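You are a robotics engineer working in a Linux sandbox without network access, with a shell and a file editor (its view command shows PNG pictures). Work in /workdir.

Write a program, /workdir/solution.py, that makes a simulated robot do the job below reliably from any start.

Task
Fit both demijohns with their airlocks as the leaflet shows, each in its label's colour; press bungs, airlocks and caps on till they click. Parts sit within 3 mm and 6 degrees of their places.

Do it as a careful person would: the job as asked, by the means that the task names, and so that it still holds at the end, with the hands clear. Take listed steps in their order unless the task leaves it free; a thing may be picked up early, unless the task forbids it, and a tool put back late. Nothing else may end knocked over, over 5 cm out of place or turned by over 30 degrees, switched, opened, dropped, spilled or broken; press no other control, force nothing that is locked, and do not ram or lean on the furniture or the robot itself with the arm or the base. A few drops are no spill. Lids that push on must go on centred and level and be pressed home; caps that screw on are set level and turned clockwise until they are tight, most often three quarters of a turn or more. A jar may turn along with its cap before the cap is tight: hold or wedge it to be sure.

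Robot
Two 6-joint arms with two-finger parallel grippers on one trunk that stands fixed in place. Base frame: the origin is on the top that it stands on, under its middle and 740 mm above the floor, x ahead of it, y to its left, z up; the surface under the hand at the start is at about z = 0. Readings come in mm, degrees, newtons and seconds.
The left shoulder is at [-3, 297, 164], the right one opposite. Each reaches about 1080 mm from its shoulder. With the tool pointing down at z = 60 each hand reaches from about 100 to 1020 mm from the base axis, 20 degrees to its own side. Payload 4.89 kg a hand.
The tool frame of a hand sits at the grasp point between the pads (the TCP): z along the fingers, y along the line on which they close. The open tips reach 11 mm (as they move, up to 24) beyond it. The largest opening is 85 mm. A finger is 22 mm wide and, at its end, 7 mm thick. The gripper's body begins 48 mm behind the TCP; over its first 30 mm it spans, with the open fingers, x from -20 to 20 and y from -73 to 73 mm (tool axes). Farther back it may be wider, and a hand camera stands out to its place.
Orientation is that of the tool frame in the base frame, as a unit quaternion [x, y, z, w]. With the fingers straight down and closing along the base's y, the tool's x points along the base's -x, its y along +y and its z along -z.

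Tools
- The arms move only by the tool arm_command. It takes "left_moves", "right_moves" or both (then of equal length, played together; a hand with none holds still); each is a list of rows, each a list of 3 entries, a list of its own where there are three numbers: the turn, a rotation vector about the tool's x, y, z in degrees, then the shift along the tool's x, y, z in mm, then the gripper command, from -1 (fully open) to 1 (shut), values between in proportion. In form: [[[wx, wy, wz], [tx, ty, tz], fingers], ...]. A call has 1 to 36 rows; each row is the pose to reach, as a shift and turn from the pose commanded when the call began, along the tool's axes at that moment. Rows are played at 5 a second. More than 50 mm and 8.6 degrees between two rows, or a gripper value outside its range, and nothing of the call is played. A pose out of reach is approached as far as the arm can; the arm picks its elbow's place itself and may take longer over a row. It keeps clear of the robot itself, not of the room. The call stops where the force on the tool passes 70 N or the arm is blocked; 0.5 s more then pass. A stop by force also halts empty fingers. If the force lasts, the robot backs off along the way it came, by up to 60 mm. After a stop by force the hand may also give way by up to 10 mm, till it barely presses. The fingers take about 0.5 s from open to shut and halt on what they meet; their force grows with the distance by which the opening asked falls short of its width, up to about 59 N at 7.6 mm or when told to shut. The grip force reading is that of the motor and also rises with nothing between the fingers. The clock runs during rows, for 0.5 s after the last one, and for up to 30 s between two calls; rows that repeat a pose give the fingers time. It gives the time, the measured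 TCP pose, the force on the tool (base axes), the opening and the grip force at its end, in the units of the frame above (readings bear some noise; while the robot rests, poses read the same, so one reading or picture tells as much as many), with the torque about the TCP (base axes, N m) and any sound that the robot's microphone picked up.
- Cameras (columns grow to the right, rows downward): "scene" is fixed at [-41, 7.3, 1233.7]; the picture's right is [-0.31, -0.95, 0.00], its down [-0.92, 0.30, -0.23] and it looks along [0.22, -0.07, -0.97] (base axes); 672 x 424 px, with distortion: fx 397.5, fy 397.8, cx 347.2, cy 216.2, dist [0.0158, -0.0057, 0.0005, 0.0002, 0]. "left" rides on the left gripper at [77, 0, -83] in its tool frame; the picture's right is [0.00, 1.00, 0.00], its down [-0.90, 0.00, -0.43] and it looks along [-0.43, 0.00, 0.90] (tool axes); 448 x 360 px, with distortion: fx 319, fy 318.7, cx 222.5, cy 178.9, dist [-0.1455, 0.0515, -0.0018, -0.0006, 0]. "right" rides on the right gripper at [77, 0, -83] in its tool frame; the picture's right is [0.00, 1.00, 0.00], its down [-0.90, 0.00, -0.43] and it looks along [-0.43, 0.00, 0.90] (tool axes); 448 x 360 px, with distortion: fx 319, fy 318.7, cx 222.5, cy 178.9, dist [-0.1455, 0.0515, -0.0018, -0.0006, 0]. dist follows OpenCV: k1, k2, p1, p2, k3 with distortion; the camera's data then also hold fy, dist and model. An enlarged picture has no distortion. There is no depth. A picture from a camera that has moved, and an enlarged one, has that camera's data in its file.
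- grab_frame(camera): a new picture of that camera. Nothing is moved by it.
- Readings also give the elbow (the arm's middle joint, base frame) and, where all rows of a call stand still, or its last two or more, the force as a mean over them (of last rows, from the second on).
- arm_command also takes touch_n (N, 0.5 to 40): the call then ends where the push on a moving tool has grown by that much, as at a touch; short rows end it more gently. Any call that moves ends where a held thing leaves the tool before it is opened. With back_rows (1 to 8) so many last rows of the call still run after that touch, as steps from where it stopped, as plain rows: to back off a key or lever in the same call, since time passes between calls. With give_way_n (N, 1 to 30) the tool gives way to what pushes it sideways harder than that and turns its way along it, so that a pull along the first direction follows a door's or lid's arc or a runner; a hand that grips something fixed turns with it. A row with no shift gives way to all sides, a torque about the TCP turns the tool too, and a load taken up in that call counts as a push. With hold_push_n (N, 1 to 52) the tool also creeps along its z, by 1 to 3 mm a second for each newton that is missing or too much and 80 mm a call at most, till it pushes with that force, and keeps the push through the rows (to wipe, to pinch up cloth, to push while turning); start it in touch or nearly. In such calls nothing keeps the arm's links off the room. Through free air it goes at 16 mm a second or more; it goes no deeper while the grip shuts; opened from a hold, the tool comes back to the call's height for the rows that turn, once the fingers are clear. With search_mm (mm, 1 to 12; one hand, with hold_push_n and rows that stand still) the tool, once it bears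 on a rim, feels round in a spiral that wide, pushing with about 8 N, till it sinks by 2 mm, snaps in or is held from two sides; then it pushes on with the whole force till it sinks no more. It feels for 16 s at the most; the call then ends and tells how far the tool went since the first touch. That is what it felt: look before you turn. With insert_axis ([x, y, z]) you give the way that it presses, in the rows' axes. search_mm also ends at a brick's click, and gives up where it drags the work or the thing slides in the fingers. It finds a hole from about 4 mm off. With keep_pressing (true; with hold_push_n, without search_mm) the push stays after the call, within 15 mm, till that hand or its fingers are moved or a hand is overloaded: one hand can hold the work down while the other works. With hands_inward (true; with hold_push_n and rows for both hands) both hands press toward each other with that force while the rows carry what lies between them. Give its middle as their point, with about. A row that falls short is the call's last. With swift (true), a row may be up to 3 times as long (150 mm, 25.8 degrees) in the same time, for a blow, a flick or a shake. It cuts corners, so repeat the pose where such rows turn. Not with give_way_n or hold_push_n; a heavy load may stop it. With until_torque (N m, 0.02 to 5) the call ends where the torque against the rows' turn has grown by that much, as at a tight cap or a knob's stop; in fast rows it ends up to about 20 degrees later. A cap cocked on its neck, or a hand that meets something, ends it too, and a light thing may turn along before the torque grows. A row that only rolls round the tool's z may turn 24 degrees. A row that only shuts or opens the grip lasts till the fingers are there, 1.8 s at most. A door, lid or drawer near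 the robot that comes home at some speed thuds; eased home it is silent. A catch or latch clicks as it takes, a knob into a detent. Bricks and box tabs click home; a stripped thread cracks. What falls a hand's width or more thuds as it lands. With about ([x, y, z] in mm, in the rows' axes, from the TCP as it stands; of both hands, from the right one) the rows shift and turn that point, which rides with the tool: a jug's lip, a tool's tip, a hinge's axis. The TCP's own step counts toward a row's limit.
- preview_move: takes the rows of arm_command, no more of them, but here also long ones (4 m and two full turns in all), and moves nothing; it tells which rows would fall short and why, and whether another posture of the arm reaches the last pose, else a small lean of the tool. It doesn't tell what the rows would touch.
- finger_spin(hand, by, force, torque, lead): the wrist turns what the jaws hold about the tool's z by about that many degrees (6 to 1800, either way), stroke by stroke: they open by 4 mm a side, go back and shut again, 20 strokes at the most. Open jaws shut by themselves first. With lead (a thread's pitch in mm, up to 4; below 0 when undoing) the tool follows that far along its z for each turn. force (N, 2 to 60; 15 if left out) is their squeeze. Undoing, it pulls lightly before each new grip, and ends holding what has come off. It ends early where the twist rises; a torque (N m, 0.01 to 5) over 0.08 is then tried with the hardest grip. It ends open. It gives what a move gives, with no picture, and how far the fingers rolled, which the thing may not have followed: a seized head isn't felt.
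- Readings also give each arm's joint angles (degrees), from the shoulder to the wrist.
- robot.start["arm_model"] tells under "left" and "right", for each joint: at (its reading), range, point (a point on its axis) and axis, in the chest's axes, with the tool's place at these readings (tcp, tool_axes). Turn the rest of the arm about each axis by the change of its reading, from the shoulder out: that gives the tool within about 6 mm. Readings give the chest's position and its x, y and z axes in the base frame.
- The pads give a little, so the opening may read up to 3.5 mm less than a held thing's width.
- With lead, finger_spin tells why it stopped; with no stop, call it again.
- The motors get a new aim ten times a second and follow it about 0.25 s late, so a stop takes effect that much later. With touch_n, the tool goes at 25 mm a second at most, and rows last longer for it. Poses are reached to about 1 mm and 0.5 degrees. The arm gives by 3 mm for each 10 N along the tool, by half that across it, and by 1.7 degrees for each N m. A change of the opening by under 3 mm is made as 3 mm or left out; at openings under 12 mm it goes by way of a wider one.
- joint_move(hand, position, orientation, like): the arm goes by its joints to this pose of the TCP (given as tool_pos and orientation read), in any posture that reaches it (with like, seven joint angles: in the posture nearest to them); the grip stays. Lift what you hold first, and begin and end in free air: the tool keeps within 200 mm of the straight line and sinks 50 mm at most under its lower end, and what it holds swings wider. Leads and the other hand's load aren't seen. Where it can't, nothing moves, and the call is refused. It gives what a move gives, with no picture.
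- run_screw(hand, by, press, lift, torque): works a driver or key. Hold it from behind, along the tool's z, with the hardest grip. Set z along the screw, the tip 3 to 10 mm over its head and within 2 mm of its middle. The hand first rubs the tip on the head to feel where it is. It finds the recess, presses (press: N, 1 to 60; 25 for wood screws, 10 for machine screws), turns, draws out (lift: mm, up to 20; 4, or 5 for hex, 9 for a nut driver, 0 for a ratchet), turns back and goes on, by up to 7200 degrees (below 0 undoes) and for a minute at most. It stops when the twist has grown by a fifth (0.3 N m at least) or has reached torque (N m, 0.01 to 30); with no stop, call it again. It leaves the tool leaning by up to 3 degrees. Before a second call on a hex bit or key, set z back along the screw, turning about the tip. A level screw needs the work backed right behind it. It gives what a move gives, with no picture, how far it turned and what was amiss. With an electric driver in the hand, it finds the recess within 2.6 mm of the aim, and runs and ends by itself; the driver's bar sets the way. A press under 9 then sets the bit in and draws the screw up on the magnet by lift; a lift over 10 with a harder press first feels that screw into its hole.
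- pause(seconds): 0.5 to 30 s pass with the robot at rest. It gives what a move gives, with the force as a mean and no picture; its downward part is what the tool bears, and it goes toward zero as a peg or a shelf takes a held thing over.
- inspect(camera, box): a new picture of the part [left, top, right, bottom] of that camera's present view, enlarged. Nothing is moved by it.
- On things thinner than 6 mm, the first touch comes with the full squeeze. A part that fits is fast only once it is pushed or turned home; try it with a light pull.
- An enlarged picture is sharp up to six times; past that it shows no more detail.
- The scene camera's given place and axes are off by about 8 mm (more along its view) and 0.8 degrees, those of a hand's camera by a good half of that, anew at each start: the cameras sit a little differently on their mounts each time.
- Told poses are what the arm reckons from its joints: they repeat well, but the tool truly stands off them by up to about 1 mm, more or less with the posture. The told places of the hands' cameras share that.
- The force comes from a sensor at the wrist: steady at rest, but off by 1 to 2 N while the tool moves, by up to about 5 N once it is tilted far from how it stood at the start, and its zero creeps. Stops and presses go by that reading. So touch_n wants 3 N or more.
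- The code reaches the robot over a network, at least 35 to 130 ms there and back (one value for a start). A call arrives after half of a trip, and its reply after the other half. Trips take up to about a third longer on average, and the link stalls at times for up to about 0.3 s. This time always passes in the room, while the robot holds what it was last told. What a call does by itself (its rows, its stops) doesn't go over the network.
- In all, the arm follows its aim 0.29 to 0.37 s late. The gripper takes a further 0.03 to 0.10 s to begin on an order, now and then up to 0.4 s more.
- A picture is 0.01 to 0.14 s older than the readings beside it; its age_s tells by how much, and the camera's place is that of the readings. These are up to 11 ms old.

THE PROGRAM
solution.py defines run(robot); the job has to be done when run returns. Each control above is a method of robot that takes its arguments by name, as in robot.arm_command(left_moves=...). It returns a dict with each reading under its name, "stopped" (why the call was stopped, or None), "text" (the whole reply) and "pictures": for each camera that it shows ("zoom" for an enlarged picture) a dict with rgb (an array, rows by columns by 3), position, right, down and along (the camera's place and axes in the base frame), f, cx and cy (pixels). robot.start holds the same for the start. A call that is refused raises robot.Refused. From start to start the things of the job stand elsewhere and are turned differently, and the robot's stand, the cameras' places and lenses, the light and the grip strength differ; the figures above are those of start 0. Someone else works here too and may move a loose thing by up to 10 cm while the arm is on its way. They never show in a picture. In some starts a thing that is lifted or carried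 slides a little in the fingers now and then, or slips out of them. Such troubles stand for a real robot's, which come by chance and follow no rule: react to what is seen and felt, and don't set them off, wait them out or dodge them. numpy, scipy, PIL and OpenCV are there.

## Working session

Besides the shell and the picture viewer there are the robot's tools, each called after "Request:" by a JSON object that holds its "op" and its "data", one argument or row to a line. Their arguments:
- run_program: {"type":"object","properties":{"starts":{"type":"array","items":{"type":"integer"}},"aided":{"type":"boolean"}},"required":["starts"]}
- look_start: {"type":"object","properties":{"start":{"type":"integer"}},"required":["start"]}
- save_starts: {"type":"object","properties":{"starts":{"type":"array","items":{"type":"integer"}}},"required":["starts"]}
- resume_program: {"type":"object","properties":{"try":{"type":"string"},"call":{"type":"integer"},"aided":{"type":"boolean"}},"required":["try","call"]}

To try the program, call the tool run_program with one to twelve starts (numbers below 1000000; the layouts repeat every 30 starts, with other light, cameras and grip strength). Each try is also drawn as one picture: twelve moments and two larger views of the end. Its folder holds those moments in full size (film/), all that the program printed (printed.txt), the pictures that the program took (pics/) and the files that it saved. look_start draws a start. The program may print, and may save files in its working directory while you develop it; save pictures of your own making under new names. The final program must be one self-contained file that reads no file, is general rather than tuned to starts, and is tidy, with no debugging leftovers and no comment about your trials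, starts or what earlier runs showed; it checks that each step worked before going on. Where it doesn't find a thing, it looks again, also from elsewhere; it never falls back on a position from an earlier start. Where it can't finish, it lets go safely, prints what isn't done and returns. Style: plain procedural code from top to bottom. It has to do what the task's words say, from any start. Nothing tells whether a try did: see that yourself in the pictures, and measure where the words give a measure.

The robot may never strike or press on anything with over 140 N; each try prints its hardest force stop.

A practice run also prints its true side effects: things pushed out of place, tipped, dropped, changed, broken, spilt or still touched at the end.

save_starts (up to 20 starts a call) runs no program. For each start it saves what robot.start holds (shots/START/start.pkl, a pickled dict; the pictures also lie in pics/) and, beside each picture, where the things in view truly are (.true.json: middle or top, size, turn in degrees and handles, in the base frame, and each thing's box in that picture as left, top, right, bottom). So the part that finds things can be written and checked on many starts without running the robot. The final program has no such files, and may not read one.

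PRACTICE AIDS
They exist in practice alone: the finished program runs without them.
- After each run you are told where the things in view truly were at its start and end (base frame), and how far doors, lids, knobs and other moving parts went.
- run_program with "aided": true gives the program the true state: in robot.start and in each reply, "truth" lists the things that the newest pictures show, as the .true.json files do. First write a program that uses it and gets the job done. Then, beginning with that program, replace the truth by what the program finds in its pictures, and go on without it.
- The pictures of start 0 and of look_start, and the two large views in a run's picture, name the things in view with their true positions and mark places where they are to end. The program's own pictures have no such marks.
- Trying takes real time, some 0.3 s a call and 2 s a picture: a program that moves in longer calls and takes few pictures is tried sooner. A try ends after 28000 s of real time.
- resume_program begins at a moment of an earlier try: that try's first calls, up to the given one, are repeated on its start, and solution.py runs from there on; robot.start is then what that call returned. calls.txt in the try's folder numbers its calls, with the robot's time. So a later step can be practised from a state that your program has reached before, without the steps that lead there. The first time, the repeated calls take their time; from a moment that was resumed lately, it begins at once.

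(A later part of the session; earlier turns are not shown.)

```bash
cd /workdir; cat src/p3_move.py; cat src/p4_camera.py; grep -n "def circles_centre" -A32 src/*.py; grep -n "def look_down" -A25 src/*.py; grep -n "def measure_neck" -A30 src/*.py
```

```text
# ---------------------------------------------------------------- moving

ABOVE_PARTS = 40.0


def call(job, name, **arguments):
    reply = getattr(job["robot"], name)(**arguments)
    if "left_tool_pos" in reply:
        job["reading"] = reply
    heard = " ".join(line for line in reply["text"].splitlines() if line.startswith("heard"))
    job["clicked"] |= "snap" in heard or "click" in heard
    return reply


def tool_pose(job, hand):
    reading = job["reading"]
    return make_pose(Rotation.from_quat(reading[hand + "_orientation"]).as_matrix(), reading[hand + "_tool_pos"])


def joints_now(job, hand):
    return np.delete(np.array(job["reading"][hand + "_joint angles"], float), 2)


def other_hand(hand):
    return HANDS[hand == "left"]


def rows_for(job, hand, poses):
    back = np.linalg.inv(tool_pose(job, hand))
    fingers = float(np.clip(1 - job["opening"][hand] / 42.5, -1, 1))
    return [[turn_of((back @ pose)[:3, :3]).tolist(), (back @ pose)[:3, 3].tolist(), fingers] for pose in poses]


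def play(job, hand, poses, **options):
    """Moves the hand through poses; False if a call was cut short."""
    calls = -(-len(poses) // 36)
    for chunk in np.array_split(np.array(poses), calls):
        if call(job, "arm_command", **{hand + "_moves": rows_for(job, hand, chunk)}, **options)["stopped"]:
            return False
    return True


def lost_hold(job):
    """Whether the last call was cut short because the hand came away from a thing that it touched."""
    return "left the tool" in (job["reading"].get("stopped") or "")


def straight(start, goal, step):
    distance, angle = apart(start, goal)
    count = int(max(distance / step, angle / 6)) + 1
    return [between(start, goal, (k + 1) / count) for k in range(count)]


def glide(job, hand, goal, step=25, **options):
    """A straight move; True if the hand got there."""
    done = play(job, hand, straight(tool_pose(job, hand), goal, step) + [goal], **options)
    distance, angle = apart(tool_pose(job, hand), goal)
    return done and distance < 4 and angle < 2


def set_fingers(job, hand, opening):
    job["opening"][hand] = opening
    for _ in range(3):
        if play(job, hand, [tool_pose(job, hand)] * 3):
            return


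def way_poses(hand, way):
    """Tool poses along a way, spaced to fit the rows and easing in and out of its corners."""
    poses = []
    for a, b in zip(way, way[1:]):
        line = joint_line(a, b, 0.5)
        tools = skeleton(hand, line)[0]
        steps = [max(d / 42, t / 7.4, np.abs(line[1] - line[0]).max() / 10)
                 for d, t in map(apart, tools, tools[1:])]
        length = np.r_[0, np.cumsum(steps)]
        marks = np.linspace(0, length[-1], int(length[-1]) + 2)
        marks = np.r_[marks[1] / 3, marks[1:-1], length[-1] - marks[1] / 3, length[-1]]
        shares = np.interp(marks, length, np.linspace(0, 1, len(line)))
        poses += list(skeleton(hand, a + shares[:, None] * (b - a))[0])
    return poses + poses[-1:]


def checker(job, hand, opening, load=None, other_joints=None, floor=ABOVE_PARTS, slack=8):
    """The clearance of joint rows of one arm, as a function, for the room as it is known now."""
    other = other_hand(hand)
    rods = arm_rods(other, joints_now(job, other) if other_joints is None else other_joints)
    solids = known_solids(job)
    return lambda joints: clearance(hand, joints, solids, rods, opening, load, floor, slack)


def stands_at(job, hand, joints):
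    distance, angle = apart(tool_pose(job, hand), skeleton(hand, joints)[0][0])
    return distance < 5 and angle < 2


def travel(job, hand, goal, load=None):
    """Takes the arm to these joint angles by a clear way; True if it got there."""
    for own_margin in (3, 12, 24):
        if stands_at(job, hand, goal):
            break
        opening = max(job["opening"][hand], job["reading"][hand + "_grip_width"])
        start = joints_for(hand, tool_pose(job, hand))[0]
        check = checker(job, hand, opening, load)
        way = find_way(hand, start, goal, check, load is not None, own_margin, job["trail"][hand][-8:], job["rng"])
        if way is None:
            break
        job["trail"][hand] += way[1:]
        if not play(job, hand, way_poses(hand, way)) and (load is not None or not lost_hold(job)):
            break
    return stands_at(job, hand, goal)


def reach(job, hand, goal, other_joints=PARKED):
    """Takes the other arm out of the way, to other_joints, and this one to goal."""
    if not travel(job, other_hand(hand), other_joints):
        if not (travel(job, hand, PARKED) and travel(job, other_hand(hand), other_joints)):
            return False
    return travel(job, hand, goal)


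# ---------------------------------------------------------------- cameras

def take(job, hand, box_px=None):
    """A picture of a hand's camera, enlarged if a box is given."""
    if box_px is None:
        shot = call(job, "grab_frame", camera=hand)["pictures"][hand]
    else:
        shot = call(job, "inspect", camera=hand, box=box_px)["pictures"]["zoom"]
    return as_picture(job, hand, shot)


def as_picture(job, hand, shot):
    axes = Rotation.from_matrix(np.c_[shot["right"], shot["down"], shot["along"]]).as_matrix()
    told = make_pose(axes, shot["position"])
    return {"rgb": np.asarray(shot["rgb"]), "hand": hand, "told": told, "pose": told @ job["fix"][hand],
            "tool": tool_pose(job, hand), "opening": job["reading"][hand + "_grip_width"],
            "joints": [joints_now(job, h) for h in HANDS], "wood": job["wood"][hand],
            "focal": np.array([shot["f"], shot.get("fy", shot["f"])], float),
            "centre": np.array([shot["cx"], shot["cy"]], float),
            "dist": np.array(shot.get("dist", np.zeros(5)), float)}


def project(picture, points):
    local = (np.asarray(points, float) - picture["pose"][:3, 3]) @ picture["pose"][:3, :3]
    depth = np.maximum(local[..., 2], 1.0)
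    x, y = local[..., 0] / depth, local[..., 1] / depth
    k1, k2, p1, p2, _ = picture["dist"]
    r2 = np.minimum(x * x + y * y, 3.0)
    gain = 1 + k1 * r2 + k2 * r2 * r2
    bent = [x * gain + 2 * p1 * x * y + p2 * (r2 + 2 * x * x), y * gain + p1 * (r2 + 2 * y * y) + 2 * p2 * x * y]
    return np.clip(np.stack(bent, -1) * picture["focal"] + picture["centre"], -9999, 9999)


def on_level(picture, pixels, z):
    """Where the lines of sight through pixels meet the level z."""
    plain = (np.asarray(pixels, float).reshape(-1, 1, 2) - picture["centre"]) / picture["focal"]
    plain = cv2.undistortPoints(plain, np.eye(3), picture["dist"]).reshape(-1, 2)
    rays = np.c_[plain, np.ones(len(plain))] @ picture["pose"][:3, :3].T
    eye = picture["pose"][:3, 3]
    return eye + rays * ((z - eye[2]) / np.minimum(rays[:, 2], -1e-3))[:, None]


def sample(image, pixels):
    """Values of an image at pixels; nan outside of it."""
    rows = np.asarray(pixels, np.float32).reshape(-1, 2)
    image = np.asarray(image, np.float32)
    padded = np.resize(rows, (-(-len(rows) // 1000), 1000, 2))
    values = cv2.remap(image, padded, None, cv2.INTER_LINEAR, borderValue=(np.nan,) * 4)
    return values.reshape((-1,) + image.shape[2:])[:len(rows)].reshape(np.shape(pixels)[:-1] + image.shape[2:])


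def disc(diameter):
    return cv2.getStructuringElement(cv2.MORPH_ELLIPSE, (int(diameter) | 1,) * 2)


def fill_hull(image, pixels, value):
    hull = cv2.convexHull(np.round(np.reshape(pixels, (-1, 2)) * 16).astype(np.int32))
    cv2.fillConvexPoly(image, hull, value, shift=4)


def finger_mask(picture):
    """The pixels that the camera's own fingers cover."""
    mask = np.zeros(picture["rgb"].shape[:2], np.uint8)
    y, tip = picture["opening"] / 2, tip_reach(picture["opening"])
    blocks = [((-12, 12), (y - 1, y + 9), (tip - 40, tip + 1)), ((-10, 10), (y + 5, y + 16), (tip - 45, tip - 4)),
              ((-21, 21), (y - 3, y + 34), (-70, tip - 38)), ((-21, 21), (0, 50), (-75, -47))]
    for side, block in itertools.product((1, -1), blocks):
        corners = np.array(list(itertools.product(*block)), float) * [1, side, 1]
        edges = (corners[:, None] + corners[None]) / 2
        fill_hull(mask, project(picture, apply(picture["tool"], edges.reshape(-1, 3))), 1)
    return mask > 0


def zoom_on(job, hand, place, size):
    """An enlarged picture of about size mm around a place."""
    lens = dict(job["lens"][hand], pose=tool_pose(job, hand) @ job["mount"][hand] @ job["fix"][hand])
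    height, width = lens["rgb"].shape[:2]
    reach = lens["focal"][0] * size / 2 / np.linalg.norm(place - lens["pose"][:3, 3])
    half = np.clip(reach, height / 12, height / 2) * np.array([width / height, 1])
    middle = np.clip(project(lens, place), half, [width, height] - half)
    return take(job, hand, [int(v) for v in np.r_[middle - half, middle + half]])


def level_grid(low, high, step, z):
    x, y = np.meshgrid(np.arange(low[0], high[0], step), np.arange(low[1], high[1], step), indexing="ij")
    return np.stack([x, y, np.full(x.shape, float(z))], -1)


def bench_marks(picture):
    """Marks in the bench's grain: their places at z = 0, and their descriptors."""
    middle = on_level(picture, picture["centre"] - [0, 40], 0)[0]
    low, step = middle[:2] - 400, 1.4
    pixels = project(picture, level_grid(low, low + 800, step, 0))
    grey = sample(cv2.cvtColor(picture["rgb"], cv2.COLOR_RGB2GRAY), pixels)
    usable = cv2.erode((sample(finger_mask(picture), pixels) == 0).astype(np.uint8), np.ones((13, 13)))
    sift = cv2.SIFT_create(contrastThreshold=0.01, edgeThreshold=8, enable_precise_upscale=True)
    marks, descriptors = sift.detectAndCompute(np.nan_to_num(grey, nan=128).astype(np.uint8), usable)
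    places = low + np.array([mark.pt[::-1] for mark in marks]).reshape(-1, 2) * step
    return np.c_[places, np.zeros(len(places))], descriptors


def calibrate(pictures):
    """The camera's true place on its mount, from marks that several pictures share; None if they are too few."""
    marks = [bench_marks(picture) for picture in pictures]
    pairs = []
    for i, j in itertools.combinations(range(len(pictures)), 2):
        if min(len(marks[i][0]), len(marks[j][0])) < 2:
            continue
        near = (np.linalg.norm(marks[i][0][:, None] - marks[j][0][None], axis=2) < 35).astype(np.uint8)
        found = [m[0] for m in cv2.BFMatcher().knnMatch(marks[i][1], marks[j][1], 2, near)
                 if len(m) == 2 and m[0].distance < min(0.7 * m[1].distance, 260)]
        if len(found) >= 8:
            sides = ((i, [m.queryIdx for m in found]), (j, [m.trainIdx for m in found]))
            pairs.append([(pictures[k]["told"], apply(np.linalg.inv(pictures[k]["pose"]), marks[k][0][rows]))
                          for k, rows in sides])
    if len(pairs) < 3:
        return None

    def misfit(x):
        errors = []
        for pair in pairs:
            spots = []
            for told, local in pair:
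                pose = told @ make_pose(turn(x[3:]), x[:3])
                rays = local @ pose[:3, :3].T
                spots.append(pose[:2, 3] - rays[:, :2] * pose[2, 3] / rays[:, 2:])
            errors.append((spots[0] - spots[1]).ravel())
        return np.concatenate(errors + [x[:3] / 10, x[3:]])

    x = np.zeros(6)
    for scale in (5, 1.5, 0.6):
        x = least_squares(misfit, x, loss="cauchy", f_scale=scale).x
    agreeing = (np.linalg.norm(misfit(x).reshape(-1, 2), axis=1) < 1.2).sum()
    return make_pose(turn(x[3:]), x[:3]) if agreeing >= 80 else None
src/p6_bench.py:133:def circles_centre(picture, guess, inner, outer, within=9):
src/p6_bench.py-134-    """The spot near a guess, seen from above, round which edges run in circles of these radii; and how plainly."""
src/p6_bench.py-135-    grey = cv2.GaussianBlur(np.log(picture["rgb"].sum(2, dtype=np.float32) + 24), (0, 0), 1.0)
src/p6_bench.py-136-    slope = np.dstack([cv2.Sobel(grey, cv2.CV_32F, 1, 0), cv2.Sobel(grey, cv2.CV_32F, 0, 1)])
src/p6_bench.py-137-    slope /= np.sqrt((slope ** 2).sum(2, keepdims=True) + 0.1 ** 2)
src/p6_bench.py-138-    rim = project(picture, guess + ring(72)) - project(picture, guess)
src/p6_bench.py-139-    for reach, step in ((within, 0.4), (0.6, 0.1)):
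src/p6_bench.py-140-        middles = guess + level_grid([-reach] * 2, [reach + 0.01] * 2, step, 0).reshape(-1, 3)
src/p6_bench.py-141-        pixels = project(picture, middles)[:, None, None] + np.arange(inner, outer, step + 0.1)[:, None, None] * rim
src/p6_bench.py-142-        outward = (np.nan_to_num(sample(slope, pixels)) * unit(rim)).sum(-1)
src/p6_bench.py-143-        scores = (outward.mean(2) ** 2).mean(1)
src/p6_bench.py-144-        guess = middles[np.argmax(scores)]
src/p6_bench.py-145-    return guess, scores.max()
src/p6_bench.py-146-
src/p6_bench.py-147-
src/p6_bench.py-148-def label_tints(picture, neck):
src/p6_bench.py-149-    """How much strong red and green, in mm2, the near side of a demijohn shows."""
src/p6_bench.py-150-    outward = ring(180)
src/p6_bench.py-151-    outward = outward[outward @ unit((picture["pose"][:3, 3] - neck) * [1, 1, 0]) > 0.35]
src/p6_bench.py-152-    points = neck * [1, 1, 0] + 60.5 * outward[:, None] + np.arange(40, 105)[:, None] * UP
src/p6_bench.py-153-    warm, yellow, _ = np.moveaxis(sample(colour_ratios(picture["rgb"]) - picture["wood"], project(picture, points)), -1, 0)
src/p6_bench.py-154-    return 2.1 * np.array([((warm > 0.85) & (yellow > -0.4)).sum(), ((warm < -0.55) & (yellow > -0.2)).sum()])
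src/p7_search.py:135:def look_down(job, place, hands):
src/p7_search.py-136-    return look_at(job, place, np.array([place + height * UP for height in (190, 220, 260)]), 70, hands, [0, 30, 60])
src/p7_search.py-137-
src/p7_search.py-138-
src/p7_search.py-139-def measure_neck(job, colour, hand):
src/p7_search.py-140-    """The neck's place as this arm finds it, from straight above; None if it doesn't show."""
src/p7_search.py-141-    rise, inner, outer = TOP_CIRCLES[([None] + job["fitted"][colour])[-1]]
src/p7_search.py-142-    for _ in range(3):
src/p7_search.py-143-        if (colour, hand) in job["measured"]:
src/p7_search.py-144-            break
src/p7_search.py-145-        top = job["necks"][colour] + rise * UP
src/p7_search.py-146-        picture = look_down(job, top, [hand])
src/p7_search.py-147-        if picture is not None:
src/p7_search.py-148-            middle, plainness = circles_centre(picture, top, inner, outer)
src/p7_search.py-149-            if plainness > 0.12:
src/p7_search.py-150-                job["necks"][colour] = middle - rise * UP
src/p7_search.py-151-                if np.linalg.norm(middle - top) < 3:
src/p7_search.py-152-                    job["measured"][colour, hand] = middle - rise * UP
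src/p7_search.py-153-    return job["measured"].get((colour, hand))
src/p7_search.py-154-
src/p7_search.py-155-
src/p7_search.py-156-def settle(pictures, kind, colour, guess):
src/p7_search.py-157-    """The best pose near a guess: as it rests, unless it fits clearly better when free. Gives (score, edge share, pose)."""
src/p7_search.py-158-    level = refine(pictures, kind, colour, guess, np.eye(3)[:2], UP)
src/p7_search.py-159-    gains, areas = match(pictures, kind, colour, level)
src/p7_search.py-160-    if kind == "cup":
src/p7_search.py:139:def measure_neck(job, colour, hand):
src/p7_search.py-140-    """The neck's place as this arm finds it, from straight above; None if it doesn't show."""
src/p7_search.py-141-    rise, inner, outer = TOP_CIRCLES[([None] + job["fitted"][colour])[-1]]
src/p7_search.py-142-    for _ in range(3):
src/p7_search.py-143-        if (colour, hand) in job["measured"]:
src/p7_search.py-144-            break
src/p7_search.py-145-        top = job["necks"][colour] + rise * UP
src/p7_search.py-146-        picture = look_down(job, top, [hand])
src/p7_search.py-147-        if picture is not None:
src/p7_search.py-148-            middle, plainness = circles_centre(picture, top, inner, outer)
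src/p7_search.py-149-            if plainness > 0.12:
src/p7_search.py-150-                job["necks"][colour] = middle - rise * UP
src/p7_search.py-151-                if np.linalg.norm(middle - top) < 3:
src/p7_search.py-152-                    job["measured"][colour, hand] = middle - rise * UP
src/p7_search.py-153-    return job["measured"].get((colour, hand))
src/p7_search.py-154-
src/p7_search.py-155-
src/p7_search.py-156-def settle(pictures, kind, colour, guess):
src/p7_search.py-157-    """The best pose near a guess: as it rests, unless it fits clearly better when free. Gives (score, edge share, pose)."""
src/p7_search.py-158-    level = refine(pictures, kind, colour, guess, np.eye(3)[:2], UP)
src/p7_search.py-159-    gains, areas = match(pictures, kind, colour, level)
src/p7_search.py-160-    if kind == "cup":
src/p7_search.py-161-        share, pose = fit_edges(pictures, kind, level, 3 * np.eye(3)[:2], 6 * UP)
src/p7_search.py-162-        return 2.2 * gains.sum() * share ** 2, share, pose
src/p7_search.py-163-    free = refine(pictures, kind, colour, level, np.eye(3), level[:3, :2].T)
src/p7_search.py-164-    oddness = angle_between(free[:3, 2], level[:3, 2]) / 40 + abs(free[2, 3] - level[2, 3]) / 12
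src/p7_search.py-165-    toll = (0.015 if kind == "airlock" else 0.025 + 0.12 * min(oddness, 1)) * areas.sum()
src/p7_search.py-166-    gain, pose = max((gains.sum(), level), (match(pictures, kind, colour, free)[0].sum() - toll, free),
src/p7_search.py-167-                     key=lambda option: option[0])
src/p7_search.py-168-    share, _ = fit_edges(pictures, kind, pose, 3 * np.eye(3)[:2], 6 * UP)
src/p7_search.py-169-    return gain * np.sqrt(share), share, pose
```

```bash
cd /workdir; grep -n -B12 -A30 "cup_offset" runs/039_start113/log.txt | cut -c1-170 | sed -n 1,110p; sed -n 215,232p runs/039_start113/calls.txt | cut -c1-400
```

```text
76-[ 425.1]    !! call 164  ['heard: snap']
77-[ 426.3]    !! call 165 stopped in row 4 (left hand): the held thing left the tool; the commanded pose is now the measured one []
78-[ 427.6]   press_home -0.46826883245176987 #166 cpu 0.2
79-[ 427.6]  fit === green airlock True #166 cpu 1.9
80-[ 427.6]  fit > red cup
81-[ 427.6]   choose_plan left w21 cost 8.9 direct True grip [ 6.  0. 35.] pitch -15.0 open 41 lean 15 park -35.0 #166 cpu 1.8
82-[ 434.4]    still_there True [363.7 155.4  18. ] tilt 0 hd 0 m 0.99/429 err [ 0.7 -0.6  0. ] Ttilt 0 #168 cpu 0.0
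83-[ 439.9]    still_there True [363.4 154.6  18. ] tilt 0 hd 0 m 0.92/384 err [ 0.4 -1.4  0. ] Ttilt 0 #170 cpu 0.0
84-[ 441.8]    set_fingers GRIP 15 w 20.7 gf 33.0 #171 cpu 0.0
85-[ 455.0]    lower above 0.0 w 20.7 F [-0.6, -0.9, 0.3] #176 cpu 0.0
86-[ 461.8]     circles_centre [269.5 115.  268. ] d [-1.7 -3.   0. ] plain 0.42 r15 #180 cpu 0.1
87-[ 461.8]     circles_centre [271.3 117.6 259. ] d [1.8 2.6 0. ] plain 0.44 r9.3 #180 cpu 0.0
88:[ 461.8]    cup_offset [ 1.8  2.6 -0. ] err [1.  2.6 0. ] Ttilt 0 #180 cpu 0.1
89-[ 471.9]     circles_centre [269.4 114.8 268. ] d [-1.8 -3.2  0. ] plain 0.43 r15 #185 cpu 0.0
90-[ 471.9]     circles_centre [271.3 117.4 259. ] d [1.9 2.6 0. ] plain 0.46 r9.3 #185 cpu 0.0
91:[ 471.9]    cup_offset [ 1.9  2.6 -0. ] err [1.1 2.6 0. ] Ttilt 0 #185 cpu 0.1
92-[ 485.9]     circles_centre [269.7 115.  268. ] d [-1.5 -3.   0. ] plain 0.42 r15 #192 cpu 0.1
93-[ 485.9]     circles_centre [270.9 117.4 259. ] d [1.2 2.4 0. ] plain 0.54 r9.3 #192 cpu 0.0
94:[ 485.9]    cup_offset [ 1.2  2.4 -0. ] err [1.4 3.4 0. ] Ttilt 0 #192 cpu 0.1
95-[ 500.1]     circles_centre [270.4 114.3 268. ] d [-0.8 -3.7  0. ] plain 0.42 r15 #199 cpu 0.1
96-[ 500.1]     circles_centre [271.3 115.6 259. ] d [0.9 1.3 0. ] plain 0.50 r9.3 #199 cpu 0.0
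97:[ 500.1]    cup_offset [ 0.9  1.3 -0. ] err [1.1 3.3 0. ] Ttilt 0 #199 cpu 0.1
98-[ 513.8]     circles_centre [270.5 114.2 268. ] d [-0.7 -3.8  0. ] plain 0.41 r15 #206 cpu 0.1
99-[ 513.8]     circles_centre [271. 115. 259.] d [0.5 0.8 0. ] plain 0.55 r9.3 #206 cpu 0.0
100:[ 513.8]    cup_offset [ 0.5  0.8 -0. ] err [1.7 2.8 0. ] Ttilt 0 #206 cpu 0.2
101-[ 513.8]   centre_cup 0.0 #206 cpu 0.8
102-[ 513.8]  fit === red cup True #206 cpu 2.8
103-[ 513.8]  fit > green cup
104-[ 513.8]   choose_plan left w21 cost 5.2 direct True grip [ 0.  0. 35.] pitch 0.0 open 41 lean 0 park -35.0 #206 cpu 1.9
105-[ 519.5]    still_there True [360. 209.  18.] tilt 0 hd 0 m 1.07/424 err [ 1. -0.  0.] Ttilt 0 #208 cpu 0.1
106-[ 525.1]    still_there True [360.3 208.2  18. ] tilt 0 hd 0 m 0.78/446 err [ 1.3 -0.8  0. ] Ttilt 0 #210 cpu 0.1
107-[ 526.8]    set_fingers GRIP 15 w 20.7 gf 33.5 #211 cpu 0.0
108-[ 540.5]    lower above 0.3 w 20.7 F [0.6, -0.7, 0.4] #216 cpu 0.0
109-[ 546.1]     circles_centre [270.6 -55.8 268. ] d [-0.7 -3.4  0. ] plain 0.40 r15 #220 cpu 0.1
110-[ 546.1]     circles_centre [271.5 -51.3 259. ] d [0.9 4.5 0. ] plain 0.57 r9.3 #220 cpu 0.0
111:[ 546.1]    cup_offset [ 0.9  4.5 -0. ] err [1.2 3.1 0. ] Ttilt 0 #220 cpu 0.2
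112-[ 556.2]     circles_centre [270.7 -55.7 268. ] d [-0.6 -3.3  0. ] plain 0.40 r15 #225 cpu 0.1
113-[ 556.2]     circles_centre [271.6 -51.4 259. ] d [0.9 4.3 0. ] plain 0.55 r9.3 #225 cpu 0.0
114:[ 556.2]    cup_offset [ 0.9  4.3 -0. ] err [1.2 2.9 0. ] Ttilt 0 #225 cpu 0.2
115-[ 566.9]     circles_centre [269.9 -55.1 268. ] d [-1.4 -2.7  0. ] plain 0.38 r15 #230 cpu 0.1
116-[ 566.9]     circles_centre [270.9 -50.7 259. ] d [1.  4.4 0. ] plain 0.60 r9.3 #230 cpu 0.0
117:[ 566.9]    cup_offset [ 1.   4.4 -0. ] err [1.3 3.  0. ] Ttilt 0 #230 cpu 0.2
118-[ 577.6]     circles_centre [270.7 -55.9 268. ] d [-0.6 -3.5  0. ] plain 0.40 r15 #235 cpu 0.1
119-[ 577.6]     circles_centre [271.6 -51.4 259. ] d [0.9 4.5 0. ] plain 0.52 r9.3 #235 cpu 0.0
120:[ 577.6]    cup_offset [ 0.9  4.5 -0. ] err [1.2 3.1 0. ] Ttilt 0 #235 cpu 0.1
121-[ 587.6]     circles_centre [270.8 -55.8 268. ] d [-0.5 -3.4  0. ] plain 0.40 r15 #240 cpu 0.1
122-[ 587.6]     circles_centre [271.8 -51.3 259. ] d [1.  4.5 0. ] plain 0.56 r9.3 #240 cpu 0.0
123:[ 587.6]    cup_offset [ 1.   4.5 -0. ] err [1.3 3.1 0. ] Ttilt 0 #240 cpu 0.2
124-[ 597.7]     circles_centre [270.9 -55.7 268. ] d [-0.4 -3.3  0. ] plain 0.40 r15 #245 cpu 0.1
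125-[ 597.7]     circles_centre [271.9 -51.3 259. ] d [1.  4.4 0. ] plain 0.56 r9.3 #245 cpu 0.0
126:[ 597.7]    cup_offset [ 1.   4.4 -0. ] err [1.3 3.  0. ] Ttilt 0 #245 cpu 0.2
127-[ 607.8]     circles_centre [270.7 -55.9 268. ] d [-0.6 -3.5  0. ] plain 0.40 r15 #250 cpu 0.1
128-[ 607.8]     circles_centre [271.6 -51.5 259. ] d [0.9 4.4 0. ] plain 0.59 r9.3 #250 cpu 0.0
129:[ 607.8]    cup_offset [ 0.9  4.4 -0. ] err [1.2 3.  0. ] Ttilt 0 #250 cpu 0.2
130-[ 615.3]   centre_cup 0.0 #253 cpu 1.3
131-[ 615.3]  fit === green cup True #253 cpu 3.5
132-[ 615.3]  fit > red cap
133-[ 615.3]   choose_plan right w42 cost 8.1 direct True grip [-3.  0. 20.] pitch 15.0 open 62 lean 15 park -35.0 #253 cpu 1.0
134-[ 626.9]    still_there True [   0.1 -191.7    6. ] tilt 0 hd 0 m 0.97/1459 err [-0.9  1.3  0. ] Ttilt 0 #256 cpu 0.0
135-[ 632.5]    still_there True [  -0.2 -192.1    6. ] tilt 0 hd 0 m 0.96/1567 err [-1.2  0.9  0. ] Ttilt 0 #258 cpu 0.0
136-[ 634.8]    set_fingers GRIP 35 w 40.8 gf 33.6 #259 cpu 0.0
137-[ 634.8]    has_slid ok gain 0.00 [-2.9 -0.  19.7] pitch 15.2 w 40.8 tilt 0 err [0.5 1.1 0. ] Ttilt 0 #260 cpu 0.0
138-[ 637.6]    has_slid ok gain 0.00 [-2.9 -0.  19.7] pitch 15.2 w 40.8 tilt 0 err [ 0.2  0.8 -0. ] Ttilt 1 #262 cpu 0.0
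139-[ 642.9]    has_slid ok gain 0.00 [-2.9 -0.  19.7] pitch 15.2 w 40.8 tilt 0 err [ 0.1 -0.9 -0.4] Ttilt 1 #264 cpu 0.0
140-[ 649.9]    lower above 7.1 w 40.8 F [1.4, -1.4, 0.2] #267 cpu 0.0
141-[ 652.8]    SEARCH [-0.6 -1.9 -5.9]  it sank and bears again, or is held fro
142-[ 663.0]    lower above 0.5 w 20.1 F [0.8, -0.5, 0.4] #273 cpu 0.0
143-[ 666.9]    !! call 275  ['heard: snap']
144-[ 668.6]   press_home -0.8236425918660757 #276 cpu 0.1
145-[ 668.6]  fit === red cap True #276 cpu 1.4
146-[ 668.6]  fit > green cap
147-[ 668.6]   choose_plan right w42 cost 12.2 direct True grip [ 7.5  0.  20. ] pitch -30.0 open 62 lean 30 park -35.0 #276 cpu 1.1
148-[ 673.4]   circles_centre [270.5 -53.3 268. ] d [-0.8 -0.9  0. ] plain 0.36 r15 #278 cpu 0.1
149-[ 679.8]    still_there True [ 232.2 -376.4    6. ] tilt 0 hd 0 m 0.91/1571 err [-0.8 -0.4  0. ] Ttilt 0 #280 cpu 0.0
150-[ 685.3]    still_there True [ 231.8 -377.     6. ] tilt 0 hd 0 m 0.87/1133 err [-1.2 -1.   0. ] Ttilt 0 #282 cpu 0.0
151-[ 687.6]    set_fingers GRIP 35 w 41.7 gf 34.0 #283 cpu 0.0
152-[ 687.6]    has_slid ok gain 0.00 [ 7.4  0.  19.8] pitch -29.8 w 41.7 tilt 0 err [-1.3 -0.4 -0. ] Ttilt 0 #284 cpu 0.0
153-[ 690.4]    has_slid ok gain 0.00 [ 7.4  0.  19.8] pitch -29.8 w 41.7 tilt 1 err [-1.   0.4 -0.4] Ttilt 1 #286 cpu 0.0
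154-[ 699.5]    has_slid ok gain 0.00 [ 7.4  0.  19.8] pitch -29.8 w 41.7 tilt 0 err [0.2 0.5 0.3] Ttilt 0 #289 cpu 0.0
155-[ 706.4]    lower above 5.1 w 41.7 F [2.6, -1.3, -0.9] #292 cpu 0.0
156-[ 717.0]    lower above 0.5 w 20.4 F [0.5, -0.8, 0.4] #297 cpu 0.0
157-[ 720.9]    !! call 299  ['heard: snap']
158-[ 722.6]   press_home -0.9236425918660984 #300 cpu 0.0
159-[ 722.6]  fit === green cap True #300 cpu 1.6
215 537.0 s arm_command
216 540.5 s arm_command
217 542.0 s arm_command
218 544.0 s arm_command
219 546.1 s arm_command
220 546.2 s inspect
221 548.9 s arm_command
222 551.9 s arm_command
223 553.6 s arm_command
224 556.2 s arm_command
225 556.3 s inspect
226 558.9 s arm_command
227 562.0 s arm_command
228 563.7 s arm_command
229 566.9 s arm_command
230 566.9 s inspect
231 570.2 s arm_command
232 573.3 s arm_command
```

```bash
cd /workdir; sed -n 1,76p runs/039_start113/log.txt | cut -c1-170 | grep -vE "has_slid|still_there|set_fingers"; sed -n 1,134p src/p7_search.py
```

```text
[  54.6]   note_loose_things spots 92 #23 cpu 1.3
[  54.6]  learn_bench True necks [array([268., 119., 198.]), array([268., -51., 198.])] low [array([268.,  34.]), array([260., 292.]), array([ 260., -228.])] spots 92 #23
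[  66.5]   label_tints [861.   0.] #25 cpu 0.0
[  69.0]   label_tints [  2.1 594.3] #27 cpu 0.0
[  69.0]  read_labels True {'red': array([268., 119., 198.]), 'green': array([268., -51., 198.])} #27 cpu 0.2
[  78.3]  recognise green airlock [137.3  30.3  18.2] tilt 90 hd 59 m [91. 90.] err [-0.7  1.3  0.2] Ttilt 90 #31 cpu 1.8
[  92.5]  recognise red bung [366.6 399.7  15.1] tilt 0 hd 0 m [96. 97.] err [0.6 0.7 0.1] Ttilt 0 #35 cpu 1.3
[ 105.3]  recognise green cap [ 232.3 -374.3    6. ] tilt 0 hd 0 m [88. 88.] err [-0.7  1.7  0. ] Ttilt 0 #39 cpu 1.1
[ 105.3]  find_mouth [ 232.3 -374.3    6. ] tilt 0 hd 0 err [-0.7  1.7  0. ] Ttilt 0 votes [0.13, 0.12] #39 cpu 0.0
[ 112.3]  recognise red airlock [ 330.5 -337.4   18.8] tilt 90 hd 119 m [81. 92.] err [-0.5  1.6  0.8] Ttilt 90 #43 cpu 1.4
[ 126.5]  recognise green bung [ 49.2 199.3  15.1] tilt 0 hd 0 m [93. 92.] err [-0.8  0.3  0.1] Ttilt 0 #47 cpu 1.3
[ 138.6]  recognise None cup [359.1 210.6  18. ] tilt 0 hd 0 m [ 86. 125.] err [0.1 1.6 0. ] Ttilt 0 #51 cpu 1.3
[ 138.6]  find_mouth [359.1 210.6  18. ] tilt 0 hd 0 err [0.1 1.6 0. ] Ttilt 0 votes [0.24, 0.22] #51 cpu 0.0
[ 151.8]  recognise red cap [   0.7 -191.4    6. ] tilt 0 hd 0 m [88. 89.] err [-0.3  1.6  0. ] Ttilt 0 #55 cpu 1.6
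[ 151.8]  find_mouth [   0.7 -191.4    6. ] tilt 0 hd 0 err [-0.3  1.6  0. ] Ttilt 0 votes [0.2, 0.2] #55 cpu 0.0
[ 163.9]  recognise None cup [362.5 157.5  18. ] tilt 0 hd 0 m [ 72. 104.] err [-0.5  1.5  0. ] Ttilt 0 #59 cpu 1.5
[ 163.9]  find_mouth [362.5 157.5  18. ] tilt 0 hd 0 err [-0.5  1.5  0. ] Ttilt 0 votes [0.23, 0.23] #59 cpu 0.0
[ 163.9]  fit > red bung
[ 163.9]   choose_plan left w42 cost 3.3 direct True grip [ 0.  0. 26.] pitch 0.0 open 62 lean 0 park -35.0 #59 cpu 1.0
[ 176.2]   circles_centre [271.1 118.  198. ] d [ 3.1 -1.   0. ] plain 0.24 r15 #62 cpu 0.2
[ 176.2]   circles_centre [271.2 118.  198. ] d [0.1 0.  0. ] plain 0.24 r15 #63 cpu 0.1
[ 200.0]    lower above 13.1 w 40.8 F [0.8, -1.0, 0.2] #76 cpu 0.0
[ 205.9]    SEARCH [  1.5  -3.2 -12.1] it sank and bears again, or is held from
[ 215.9]    lower above 1.5 w 14.7 F [-0.4, 0.0, 1.0] #82 cpu 0.0
[ 221.7]    !! call 85  ['heard: snap']
[ 223.5]   press_home 0.21956854720033903 #86 cpu 0.0
[ 223.5]  fit === red bung True #86 cpu 1.9
[ 223.5]  fit > green bung
[ 223.5]   choose_plan left w42 cost 7.2 direct True grip [-7.5  0.  26. ] pitch 15.0 open 62 lean 15 park -35.0 #86 cpu 0.9
[ 227.9]   circles_centre [271.3 -52.4 198. ] d [ 3.3 -1.4  0. ] plain 0.31 r15 #88 cpu 0.2
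[ 227.9]   circles_centre [271.3 -52.4 198. ] d [0. 0. 0.] plain 0.32 r15 #89 cpu 0.2
[ 253.6]    lower above 11.7 w 40.5 F [-0.5, -1.0, 0.0] #102 cpu 0.0
[ 256.4]    SEARCH [  0.3  -1.5 -10.2] it sank and bears again, or is held from
[ 266.6]    lower above 1.5 w 14.4 F [0.0, -1.0, 0.6] #108 cpu 0.0
[ 276.2]    !! call 113  ['heard: snap']
[ 277.9]   press_home 0.21956854720033903 #114 cpu 0.1
[ 277.9]  fit === green bung True #114 cpu 1.7
[ 277.9]  fit > red airlock
[ 277.9]   choose_plan right w36 cost 10.5 direct True grip [ 7.5  0.  24.5] pitch -45.0 open 56 lean 45 park -35.0 #114 cpu 0.4
[ 287.7]   circles_centre [271.1 116.1 212. ] d [-0.1 -1.9  0. ] plain 0.53 r19 #117 cpu 0.0
[ 315.9]    lower above 20.8 w 36.0 F [4.3, 0.5, -1.4] #130 cpu 0.0
[ 336.2]    SEARCH [ -0.9  -1.8 -18.7] 
[ 348.2]    lower above 0.6 w 27.6 F [0.3, -0.4, 0.6] #136 cpu 0.0
[ 355.9]    !! call 140  ['heard: snap']
[ 357.6]   press_home -1.0682688324517358 #141 cpu 0.1
[ 357.6]  fit === red airlock True #141 cpu 1.2
[ 357.6]  fit > green airlock
[ 357.6]   choose_plan left w36 cost 25.6 direct True grip [28.5  0.  21.5] pitch -90.0 open 56 lean 0 park -35.0 #141 cpu 1.0
[ 393.1]    lower above 19.2 w 35.7 F [2.7, -0.7, -3.7] #155 cpu 0.0
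[ 404.5]    SEARCH [  0.5  -3.  -15.6] it sank and bears again, or is held from
[ 418.6]    lower above 1.4 w 28.5 F [0.1, -0.7, 0.0] #161 cpu 0.0
[ 425.1]    !! call 164  ['heard: snap']


# ---------------------------------------------------------------- finding things

SURVEY = np.array([[-14.0, -2, 80, 53, 96, -13], [25, -14, 100, 65, 111, -63], [27, -9, 91, 100, 99, -154],
                   [37, -10, 93, 71, 80, 36], [7, -38, 104, 65, 66, 97]])
UNSEEN = box(make_pose(np.eye(3), [530, 100, 0]), [350, 600, 275])
STEPS = ("bung", "airlock", "cup", "cap")
SEATS = {"bung": -1.0, "airlock": 31.0, "cup": 43.0, "cap": 68.0}
AIRLOCK_RIM, CUP_TOP = 70.0, 61.0
TOP_CIRCLES = {None: (0, 15, 22.5), "bung": (14, 19, 22), "airlock": (70, 15, 19), "cup": (70, 15, 19)}


def seat_pose(neck, kind):
    return make_pose(np.eye(3), neck + SEATS[kind] * UP)


def part_solids(kind, pose):
    return [drum(pose, *hull) for hull in HULLS[kind]]


def standing_solids(job):
    fitted = [solid for colour, neck in job["necks"].items() for kind in job["fitted"][colour]
              for solid in part_solids(kind, seat_pose(neck, kind))]
    return job["tall"] + fitted


def known_solids(job):
    loose = [solid for part in job["parts"] for solid in part_solids(part["kind"], part["pose"])]
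    wall = box(make_pose(np.eye(3), [job["wall"] + 500, 0, 0]), [500, 2000, 2000])
    return standing_solids(job) + job["low"] + loose + [wall]


def eyes_round(place, distance, elevations, headings=range(0, 360, 30)):
    return np.array([place + turn([0, 0, heading]) @ turn([0, -elevation, 0]) @ [distance, 0, 0]
                     for elevation in elevations for heading in headings])


def blocked_share(eye, place, solids, rods):
    """The share of the lines of sight to a place that run through solids or rods."""
    ends = place + np.vstack([18 * ring(8), [[0, 0, 0]] * 2])
    lines = (eye + np.linspace(0.08, 0.95, 40)[:, None, None] * (ends - eye)).reshape(-1, 3)
    gaps = [solid_distance(solid, lines) for solid in solids]
    gaps += [rod_distance(a, b, lines[None])[0] - radius for a, b, radius in rods]
    return (np.min(gaps, 0).reshape(40, -1).min(0) < 0).mean()


def look_at(job, place, eyes, size, hands=HANDS, dislike=0.0):
    """An enlarged picture of a place from one of the eyes, or None if none of them can be reached."""
    solids, options = standing_solids(job) + job["low"] + MAST, []
    rolls = [make_pose(turn([0, 0, roll]), [0, 0, 0]) for roll in range(0, 360, 30)]
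    for hand in hands:
        other = other_hand(hand)
        blocked = np.array([blocked_share(eye, place, solids, arm_rods(other, PARKED)) for eye in eyes])
        to_tool = np.linalg.inv(job["mount"][hand] @ job["fix"][hand])
        joints = joints_for(hand, [pose_along(eye, place - eye) @ roll @ to_tool for eye in eyes for roll in rolls])
        room, own = checker(job, hand, 85, other_joints=PARKED, floor=60)(joints)
        costs = (joint_cost(joints, joints_now(job, hand)) + joint_cost(joints_now(job, other), PARKED)
                 + np.repeat(500 * blocked + dislike, len(rolls)) + job["rng"].uniform(0, 15, len(joints)))
        usable = (room > 20) & (own > 8) & np.repeat(blocked < 0.55, len(rolls))
        options += [(costs[k], hand, joints[k], eyes[k // len(rolls)]) for k in np.flatnonzero(usable)]
    options = [(hand, joints) for _, hand, joints, eye in sorted(options, key=lambda option: option[0])[:40]
               if blocked_share(eye, place, [], skeleton(hand, joints)[1].values()) == 0]
    for hand, joints in options[::3][:4]:
        job["opening"][hand] = 85
        if reach(job, hand, joints):
            return zoom_on(job, hand, place, size)
    return None


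def survey(job, hand, spread):
    """Pictures of the bench from above; spread varies the places that they are taken from."""
    pictures = []
    job["opening"][hand] = 85
    for joints in SURVEY:
        choices = joints + spread * job["rng"].normal(0, [1, 1, 1, 1, 1, 5], (30, 6))
        room, own = checker(job, hand, 85, other_joints=PARKED)(choices)
        if reach(job, hand, choices[np.argmax(np.minimum(np.minimum(room, own), 15))]):
            pictures.append(take(job, hand))
    return pictures


def learn_bench(job):
    """Calibrates both hand cameras and finds the board, the easel and the blocks; False without the board."""
    pictures = {hand: [] for hand in HANDS}
    for spread in (0, 6, 9):
        fixes = []
        for hand in HANDS:
            pictures[hand] += survey(job, hand, spread)
            if not pictures[hand]:
                return False
            fixes.append(calibrate(pictures[hand]))
            job["fix"][hand] = np.eye(4) if fixes[-1] is None else fixes[-1]
            job["wood"][hand] = np.median([colour_ratios(p["rgb"])[:200] for p in pictures[hand]], axis=(0, 1, 2))
        views = [dict(p, pose=p["told"] @ job["fix"][h], wood=job["wood"][h]) for h in HANDS for p in pictures[h]]
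        board_score, board = find_board(views)
        easel_score, easel = find_easel(views)
        if board_score > 0.5 and easel_score > 0.25 and all(fix is not None for fix in fixes):
            break
    if board_score < 0.5:
        return False
    job["unlabelled"] = [apply(board, [0, side * NECK_SPACING / 2, NECK_TOP]) for side in (1, -1)]
    job["glass"] = [solid for neck in job["unlabelled"] for solid in demijohn_solids(neck)]
    job["tall"] = job["glass"] + easel_solids(easel) + [box(shifted(board, 40 * UP), [22, 30, 40])]
    job["board"] = box(shifted(board, BOARD_HALF[2] * UP), BOARD_HALF)
    note_loose_things(job, views)
    return True


def note_loose_things(job, pictures):
    job["low"] = [job["board"]]
    for block in BLOCKS:
        score, pose = find_block(pictures, block)
        if score > 0.35:
            job["low"].append(box(shifted(pose, block["half"][2] * UP), block["half"]))
    job["spots"] = sightings(pictures, standing_solids(job))


def read_labels(job):
    """Tells the demijohns apart by the colours of their labels; False if they can't be read."""
    areas = np.zeros((2, 2))
    for heading in (180, 130, 230, 70, 290, 0):
        for k, neck in enumerate(job["unlabelled"]):
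            place = neck * [1, 1, 0] + turn([0, 0, heading]) @ [68, 0, 70]
            picture = look_at(job, place, eyes_round(place, 280, (45, 55), heading + np.array([-25, 0, 25])), 150)
            if picture is not None:
                areas[k] += label_tints(picture, neck)
        straight, crossed = areas[0, 0] + areas[1, 1], areas[0, 1] + areas[1, 0]
        if max(straight, crossed) > 3 * min(straight, crossed) + 150:
            job["necks"] = dict(zip(COLOURS, job["unlabelled"][::1 if straight > crossed else -1]))
            return True
    return False
```

```bash
cd /workdir; cat src/p6_bench.py | sed -n 1,132p; cat dev/lib.py
```

```text
# ---------------------------------------------------------------- seeing the bench

BENCH_LOW, BENCH_HIGH = np.array([-70.0, -750.0]), np.array([840.0, 750.0])
NECK_TOP, NECK_SPACING, BOARD_HALF = 198.0, 170.0, (72, 170, 8)
BLOCKS = [{"half": (68, 32, 10), "holes": 36, "bore": 28}, {"half": (72, 40, 14), "holes": 38, "bore": 11}]
SHEET_FOOT, SHEET_TOP, EASEL_BACK, SHEET_HALF = np.array([0, -96.0, 0]), np.array([0, 40.0, 265]), 96.0, 210.0


def level_map(pictures, images, z, step, feature):
    """A feature of the pictures, laid onto the level z and averaged over those that show each spot."""
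    grid = level_grid(BENCH_LOW, BENCH_HIGH, step, z)
    total, count = np.zeros((2,) + grid.shape[:2], np.float32)
    for picture, image in zip(pictures, images):
        pixels = project(picture, grid)
        shown = sample(finger_mask(picture), pixels) == 0
        total += shown * feature(np.nan_to_num(sample(image, pixels)))
        count += shown
    return total / (count + 0.3)


def best_layout(marks, step, headings, combine):
    """The pose on the bench at which marks (map, x, y) together score highest, and that score."""
    best = (-np.inf, None)
    for heading in headings:
        axes = turn([0, 0, heading])
        moved = [cv2.warpAffine(values, np.c_[np.eye(2), -(axes @ [x, y, 0])[1::-1] / step], values.shape[::-1])
                 for values, x, y in marks]
        scores = combine(moved, axis=0)
        cell = np.unravel_index(np.argmax(scores), scores.shape)
        if scores[cell] > best[0]:
            best = (scores[cell], make_pose(axes, [*(BENCH_LOW + step * np.array(cell)), 0]))
    return best


def find_board(pictures):
    """The board that holds the demijohns, by its four bright bolts on dark wood."""
    def bolt(flat):
        around = cv2.morphologyEx(flat, cv2.MORPH_OPEN, disc(9))
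        return cv2.GaussianBlur(np.clip(flat[..., 0] - around[..., 0], 0, 1.2), (0, 0), 1.2) * (around[..., 1] > 0)

    images = [np.dstack([np.log(p["rgb"][..., 2] + 8.0), colour_ratios(p["rgb"])[..., 1] + 0.3 - p["wood"][1]])
              for p in pictures]
    bolts = np.sqrt(level_map(pictures, images, 20, 2, bolt))
    marks = [(bolts, x, y) for x in (-60, 60) for y in (-158, 158)]
    return best_layout(marks, 2, np.arange(-90, 90, 1.0), np.mean)


def find_block(pictures, block):
    """A loose block, by its two dark holes in pale wood."""
    def hole(flat):
        around = cv2.morphologyEx(flat[..., 0], cv2.MORPH_CLOSE, disc(block["bore"] / 2 + 5))
        coloured = cv2.dilate(flat[..., 1], disc(block["bore"] / 2 + 5)) > 0.6
        depth = np.clip(around - flat[..., 0], 0, 1.2) * (around > -0.6) * ~coloured
        spot = cv2.GaussianBlur(depth, (0, 0), block["bore"] / 8)
        return np.maximum(spot - 2 * cv2.blur(depth, (block["bore"] + 7,) * 2) * (block["bore"] < 20), 0)

    images = [np.dstack([colour_ratios(p["rgb"])[..., 2] - p["wood"][2], np.max(list(tints(p).values()), 0)])
              for p in pictures]
    holes = level_map(pictures, images, 2 * block["half"][2], 2, hole)
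    return best_layout([(holes, x * block["holes"], 0) for x in (-1, 1)], 2, np.arange(0, 180, 3.0), np.min)


def find_easel(pictures):
    """The leaflet's easel, by its leaning white sheet."""
    images = [cv2.morphologyEx(tints(p)["white"], cv2.MORPH_CLOSE, disc(25)) for p in pictures]
    marks = []
    for share in (0.03, 0.25, 0.5, 0.75, 0.97):
        _, y, z = SHEET_FOOT + share * (SHEET_TOP - SHEET_FOOT)
        paper = level_map(pictures, images, z, 6, lambda flat: 2 * flat - 1)
        across = np.linspace(-0.97, 0.97, 11) * SHEET_HALF
        marks += [(paper, x, y) for x in across]
        if share < 0.1:
            marks += [(-paper, x, y - 11) for x in across] + [(-paper, x * (SHEET_HALF + 7), y) for x in (-1, 1) * 3]
    return best_layout(marks, 6, np.arange(-170, -10, 2.0), np.mean)


def easel_solids(easel):
    top, solids = SHEET_TOP, [box(easel, [SHEET_HALF, EASEL_BACK, 3])]
    for foot, half in ((SHEET_FOOT, SHEET_HALF), (np.array([0, EASEL_BACK, 0]), SHEET_HALF)):
        lean = turn([-np.degrees(np.arctan2(top[1] - foot[1], top[2])), 0, 0])
        solids.append(box(easel @ make_pose(lean, (top + foot) / 2), [half + 8, 10, np.linalg.norm(top - foot) / 2 + 8]))
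    return solids


def demijohn_solids(neck):
    foot = make_pose(np.eye(3), neck * [1, 1, 0])
    return [drum(foot, radius, 0, top) for radius, top in ((63, 116), (53, 132), (41, 147), (30, 162), (22, NECK_TOP))]


def hidden_mask(picture, solids):
    """The pixels that these solids, the arms and the fingers cover."""
    mask = finger_mask(picture).astype(np.uint8)
    corners = np.array(list(itertools.product((-1, 1), repeat=3)))
    shapes = []
    for solid in solids + MAST:
        half = solid["half"] + 4
        local = corners * half if len(half) == 3 else np.vstack([RIM * half[0] + z * half[1] * UP for z in (-1, 1)])
        points = apply(solid["pose"], local)
        shapes.append(np.vstack([points + share * (np.roll(points, k, 0) - points)
                                 for share in (0.25, 0.5) for k in (0, 1, 2, 4, len(points) // 2)]))
    for hand, joints in zip(HANDS, picture["joints"]):
        rods = arm_rods(hand, joints) if hand != picture["hand"] else skeleton(hand, joints)[1].values()
        shapes += [np.vstack([end + (radius + 6) * RIM @ picture["pose"][:3, :3].T for end in np.linspace(a, b, 8)])
                   for a, b, radius in rods]
    for points in shapes:
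        ahead = points[(points - picture["pose"][:3, 3]) @ picture["pose"][:3, 2] > 20]
        if len(ahead) > 2:
            fill_hull(mask, project(picture, ahead), 1)
    return mask > 0


def sightings(pictures, solids):
    """Red, green and white spots that may be parts, the likeliest first."""
    spots = []
    for picture in pictures:
        shown = ~hidden_mask(picture, solids)
        for colour, tint in tints(picture).items():
            solid = cv2.morphologyEx((shown & (tint > 0.62)).astype(np.uint8), cv2.MORPH_OPEN, disc(3))
            count, labels, stats, middles = cv2.connectedComponentsWithStats(solid)
            for k in range(1, count):
                place = on_level(picture, middles[k], 28 if colour == "white" else 18)[0]
                area = stats[k, 4] * (np.linalg.norm(place - picture["pose"][:3, 3]) / picture["focal"][0]) ** 2
                on_bench = (place[:2] > BENCH_LOW).all() and (place[:2] < BENCH_HIGH).all()
                if on_bench and (170 if colour == "white" else 70) < area < 5000:
                    strength = min(area / 400, 1) * tint[labels == k].mean() ** 4 * (0.5 if colour == "white" else 1)
                    spots.append({"place": place, "colour": colour, "strength": strength})
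    support = [sum(b["strength"] for b in spots if np.linalg.norm(a["place"] - b["place"]) < 18) for a in spots]
    return [spots[k] for k in np.argsort(support)[::-1]]


import glob,pickle,json,sys,time
for f in sorted(glob.glob('/workdir/src/p[0-9]*.py')): exec(compile(open(f).read(),f,'exec'))
np.set_printoptions(precision=2,suppress=True,linewidth=170)
a=np.radians(25.46)
CAM=make_pose(np.c_[[0,1,0],[-np.cos(a),0,-np.sin(a)],[-np.sin(a),0,np.cos(a)]],[77.9,0,-82.7])
def save(name,ims,cols):
    H=max(i.shape[0] for i in ims);W=max(i.shape[1] for i in ims);M=np.zeros(((len(ims)+cols-1)//cols*H,cols*W,3),np.uint8)
    for k,i in enumerate(ims):
        i=np.nan_to_num(i)
        if i.ndim==2:i=np.dstack([i]*3)
        M[k//cols*H:k//cols*H+i.shape[0],k%cols*W:k%cols*W+i.shape[1]]=np.clip(i,0,255)
    cv2.imwrite('/workdir/pics/'+name+'.png',M[:,:,::-1])
def dumps(pat='01[12]_start*'):
    for f in sorted(glob.glob('/workdir/runs/'+pat+'/dump.pkl')):
        yield f.split('/')[-2],pickle.load(open(f,'rb'))
def overlay(p,kind=None,pose=None,text=None):
    im=p['rgb'].copy()
    if kind is None and 'fit' in p: kind,_,pose=p['fit']
    if kind is not None:
        for m,c in zip(draw_part(p,kind,pose),((0,255,255),(255,0,255))):
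            cv2.drawContours(im,cv2.findContours((m>60).astype(np.uint8),cv2.RETR_LIST,cv2.CHAIN_APPROX_NONE)[0],-1,c,1)
    for c,i,o in p.get('circles',[]):
        for r in (i,o): cv2.polylines(im,[np.round(project(p,c+r*ring(60))*16).astype(np.int32)],True,(0,255,255),1,cv2.LINE_AA,4)
    cv2.putText(im,text or str(p.get('n','')),(4,16),0,0.55,(0,0,0),3);cv2.putText(im,text or str(p.get('n','')),(4,16),0,0.55,(255,255,0),1)
    return im
def load(run):
    d=pickle.load(open(glob.glob(f'/workdir/runs/{run}/dump.pkl')[0],'rb'));d['by']={p['n']:p for p in d['pics']};return d
def fake(job,left=PARKED,right=PARKED):
    job.setdefault('wall',750.)
    job['reading']={}
    for h,q in zip(HANDS,(left,right)):
        T=skeleton(h,q)[0][0]
        job['reading'].update({h+'_joint angles':np.insert(q,2,0),h+'_tool_pos':T[:3,3],h+'_orientation':Rotation.from_matrix(T[:3,:3]).as_quat(),h+'_grip_width':85})
    return job
```

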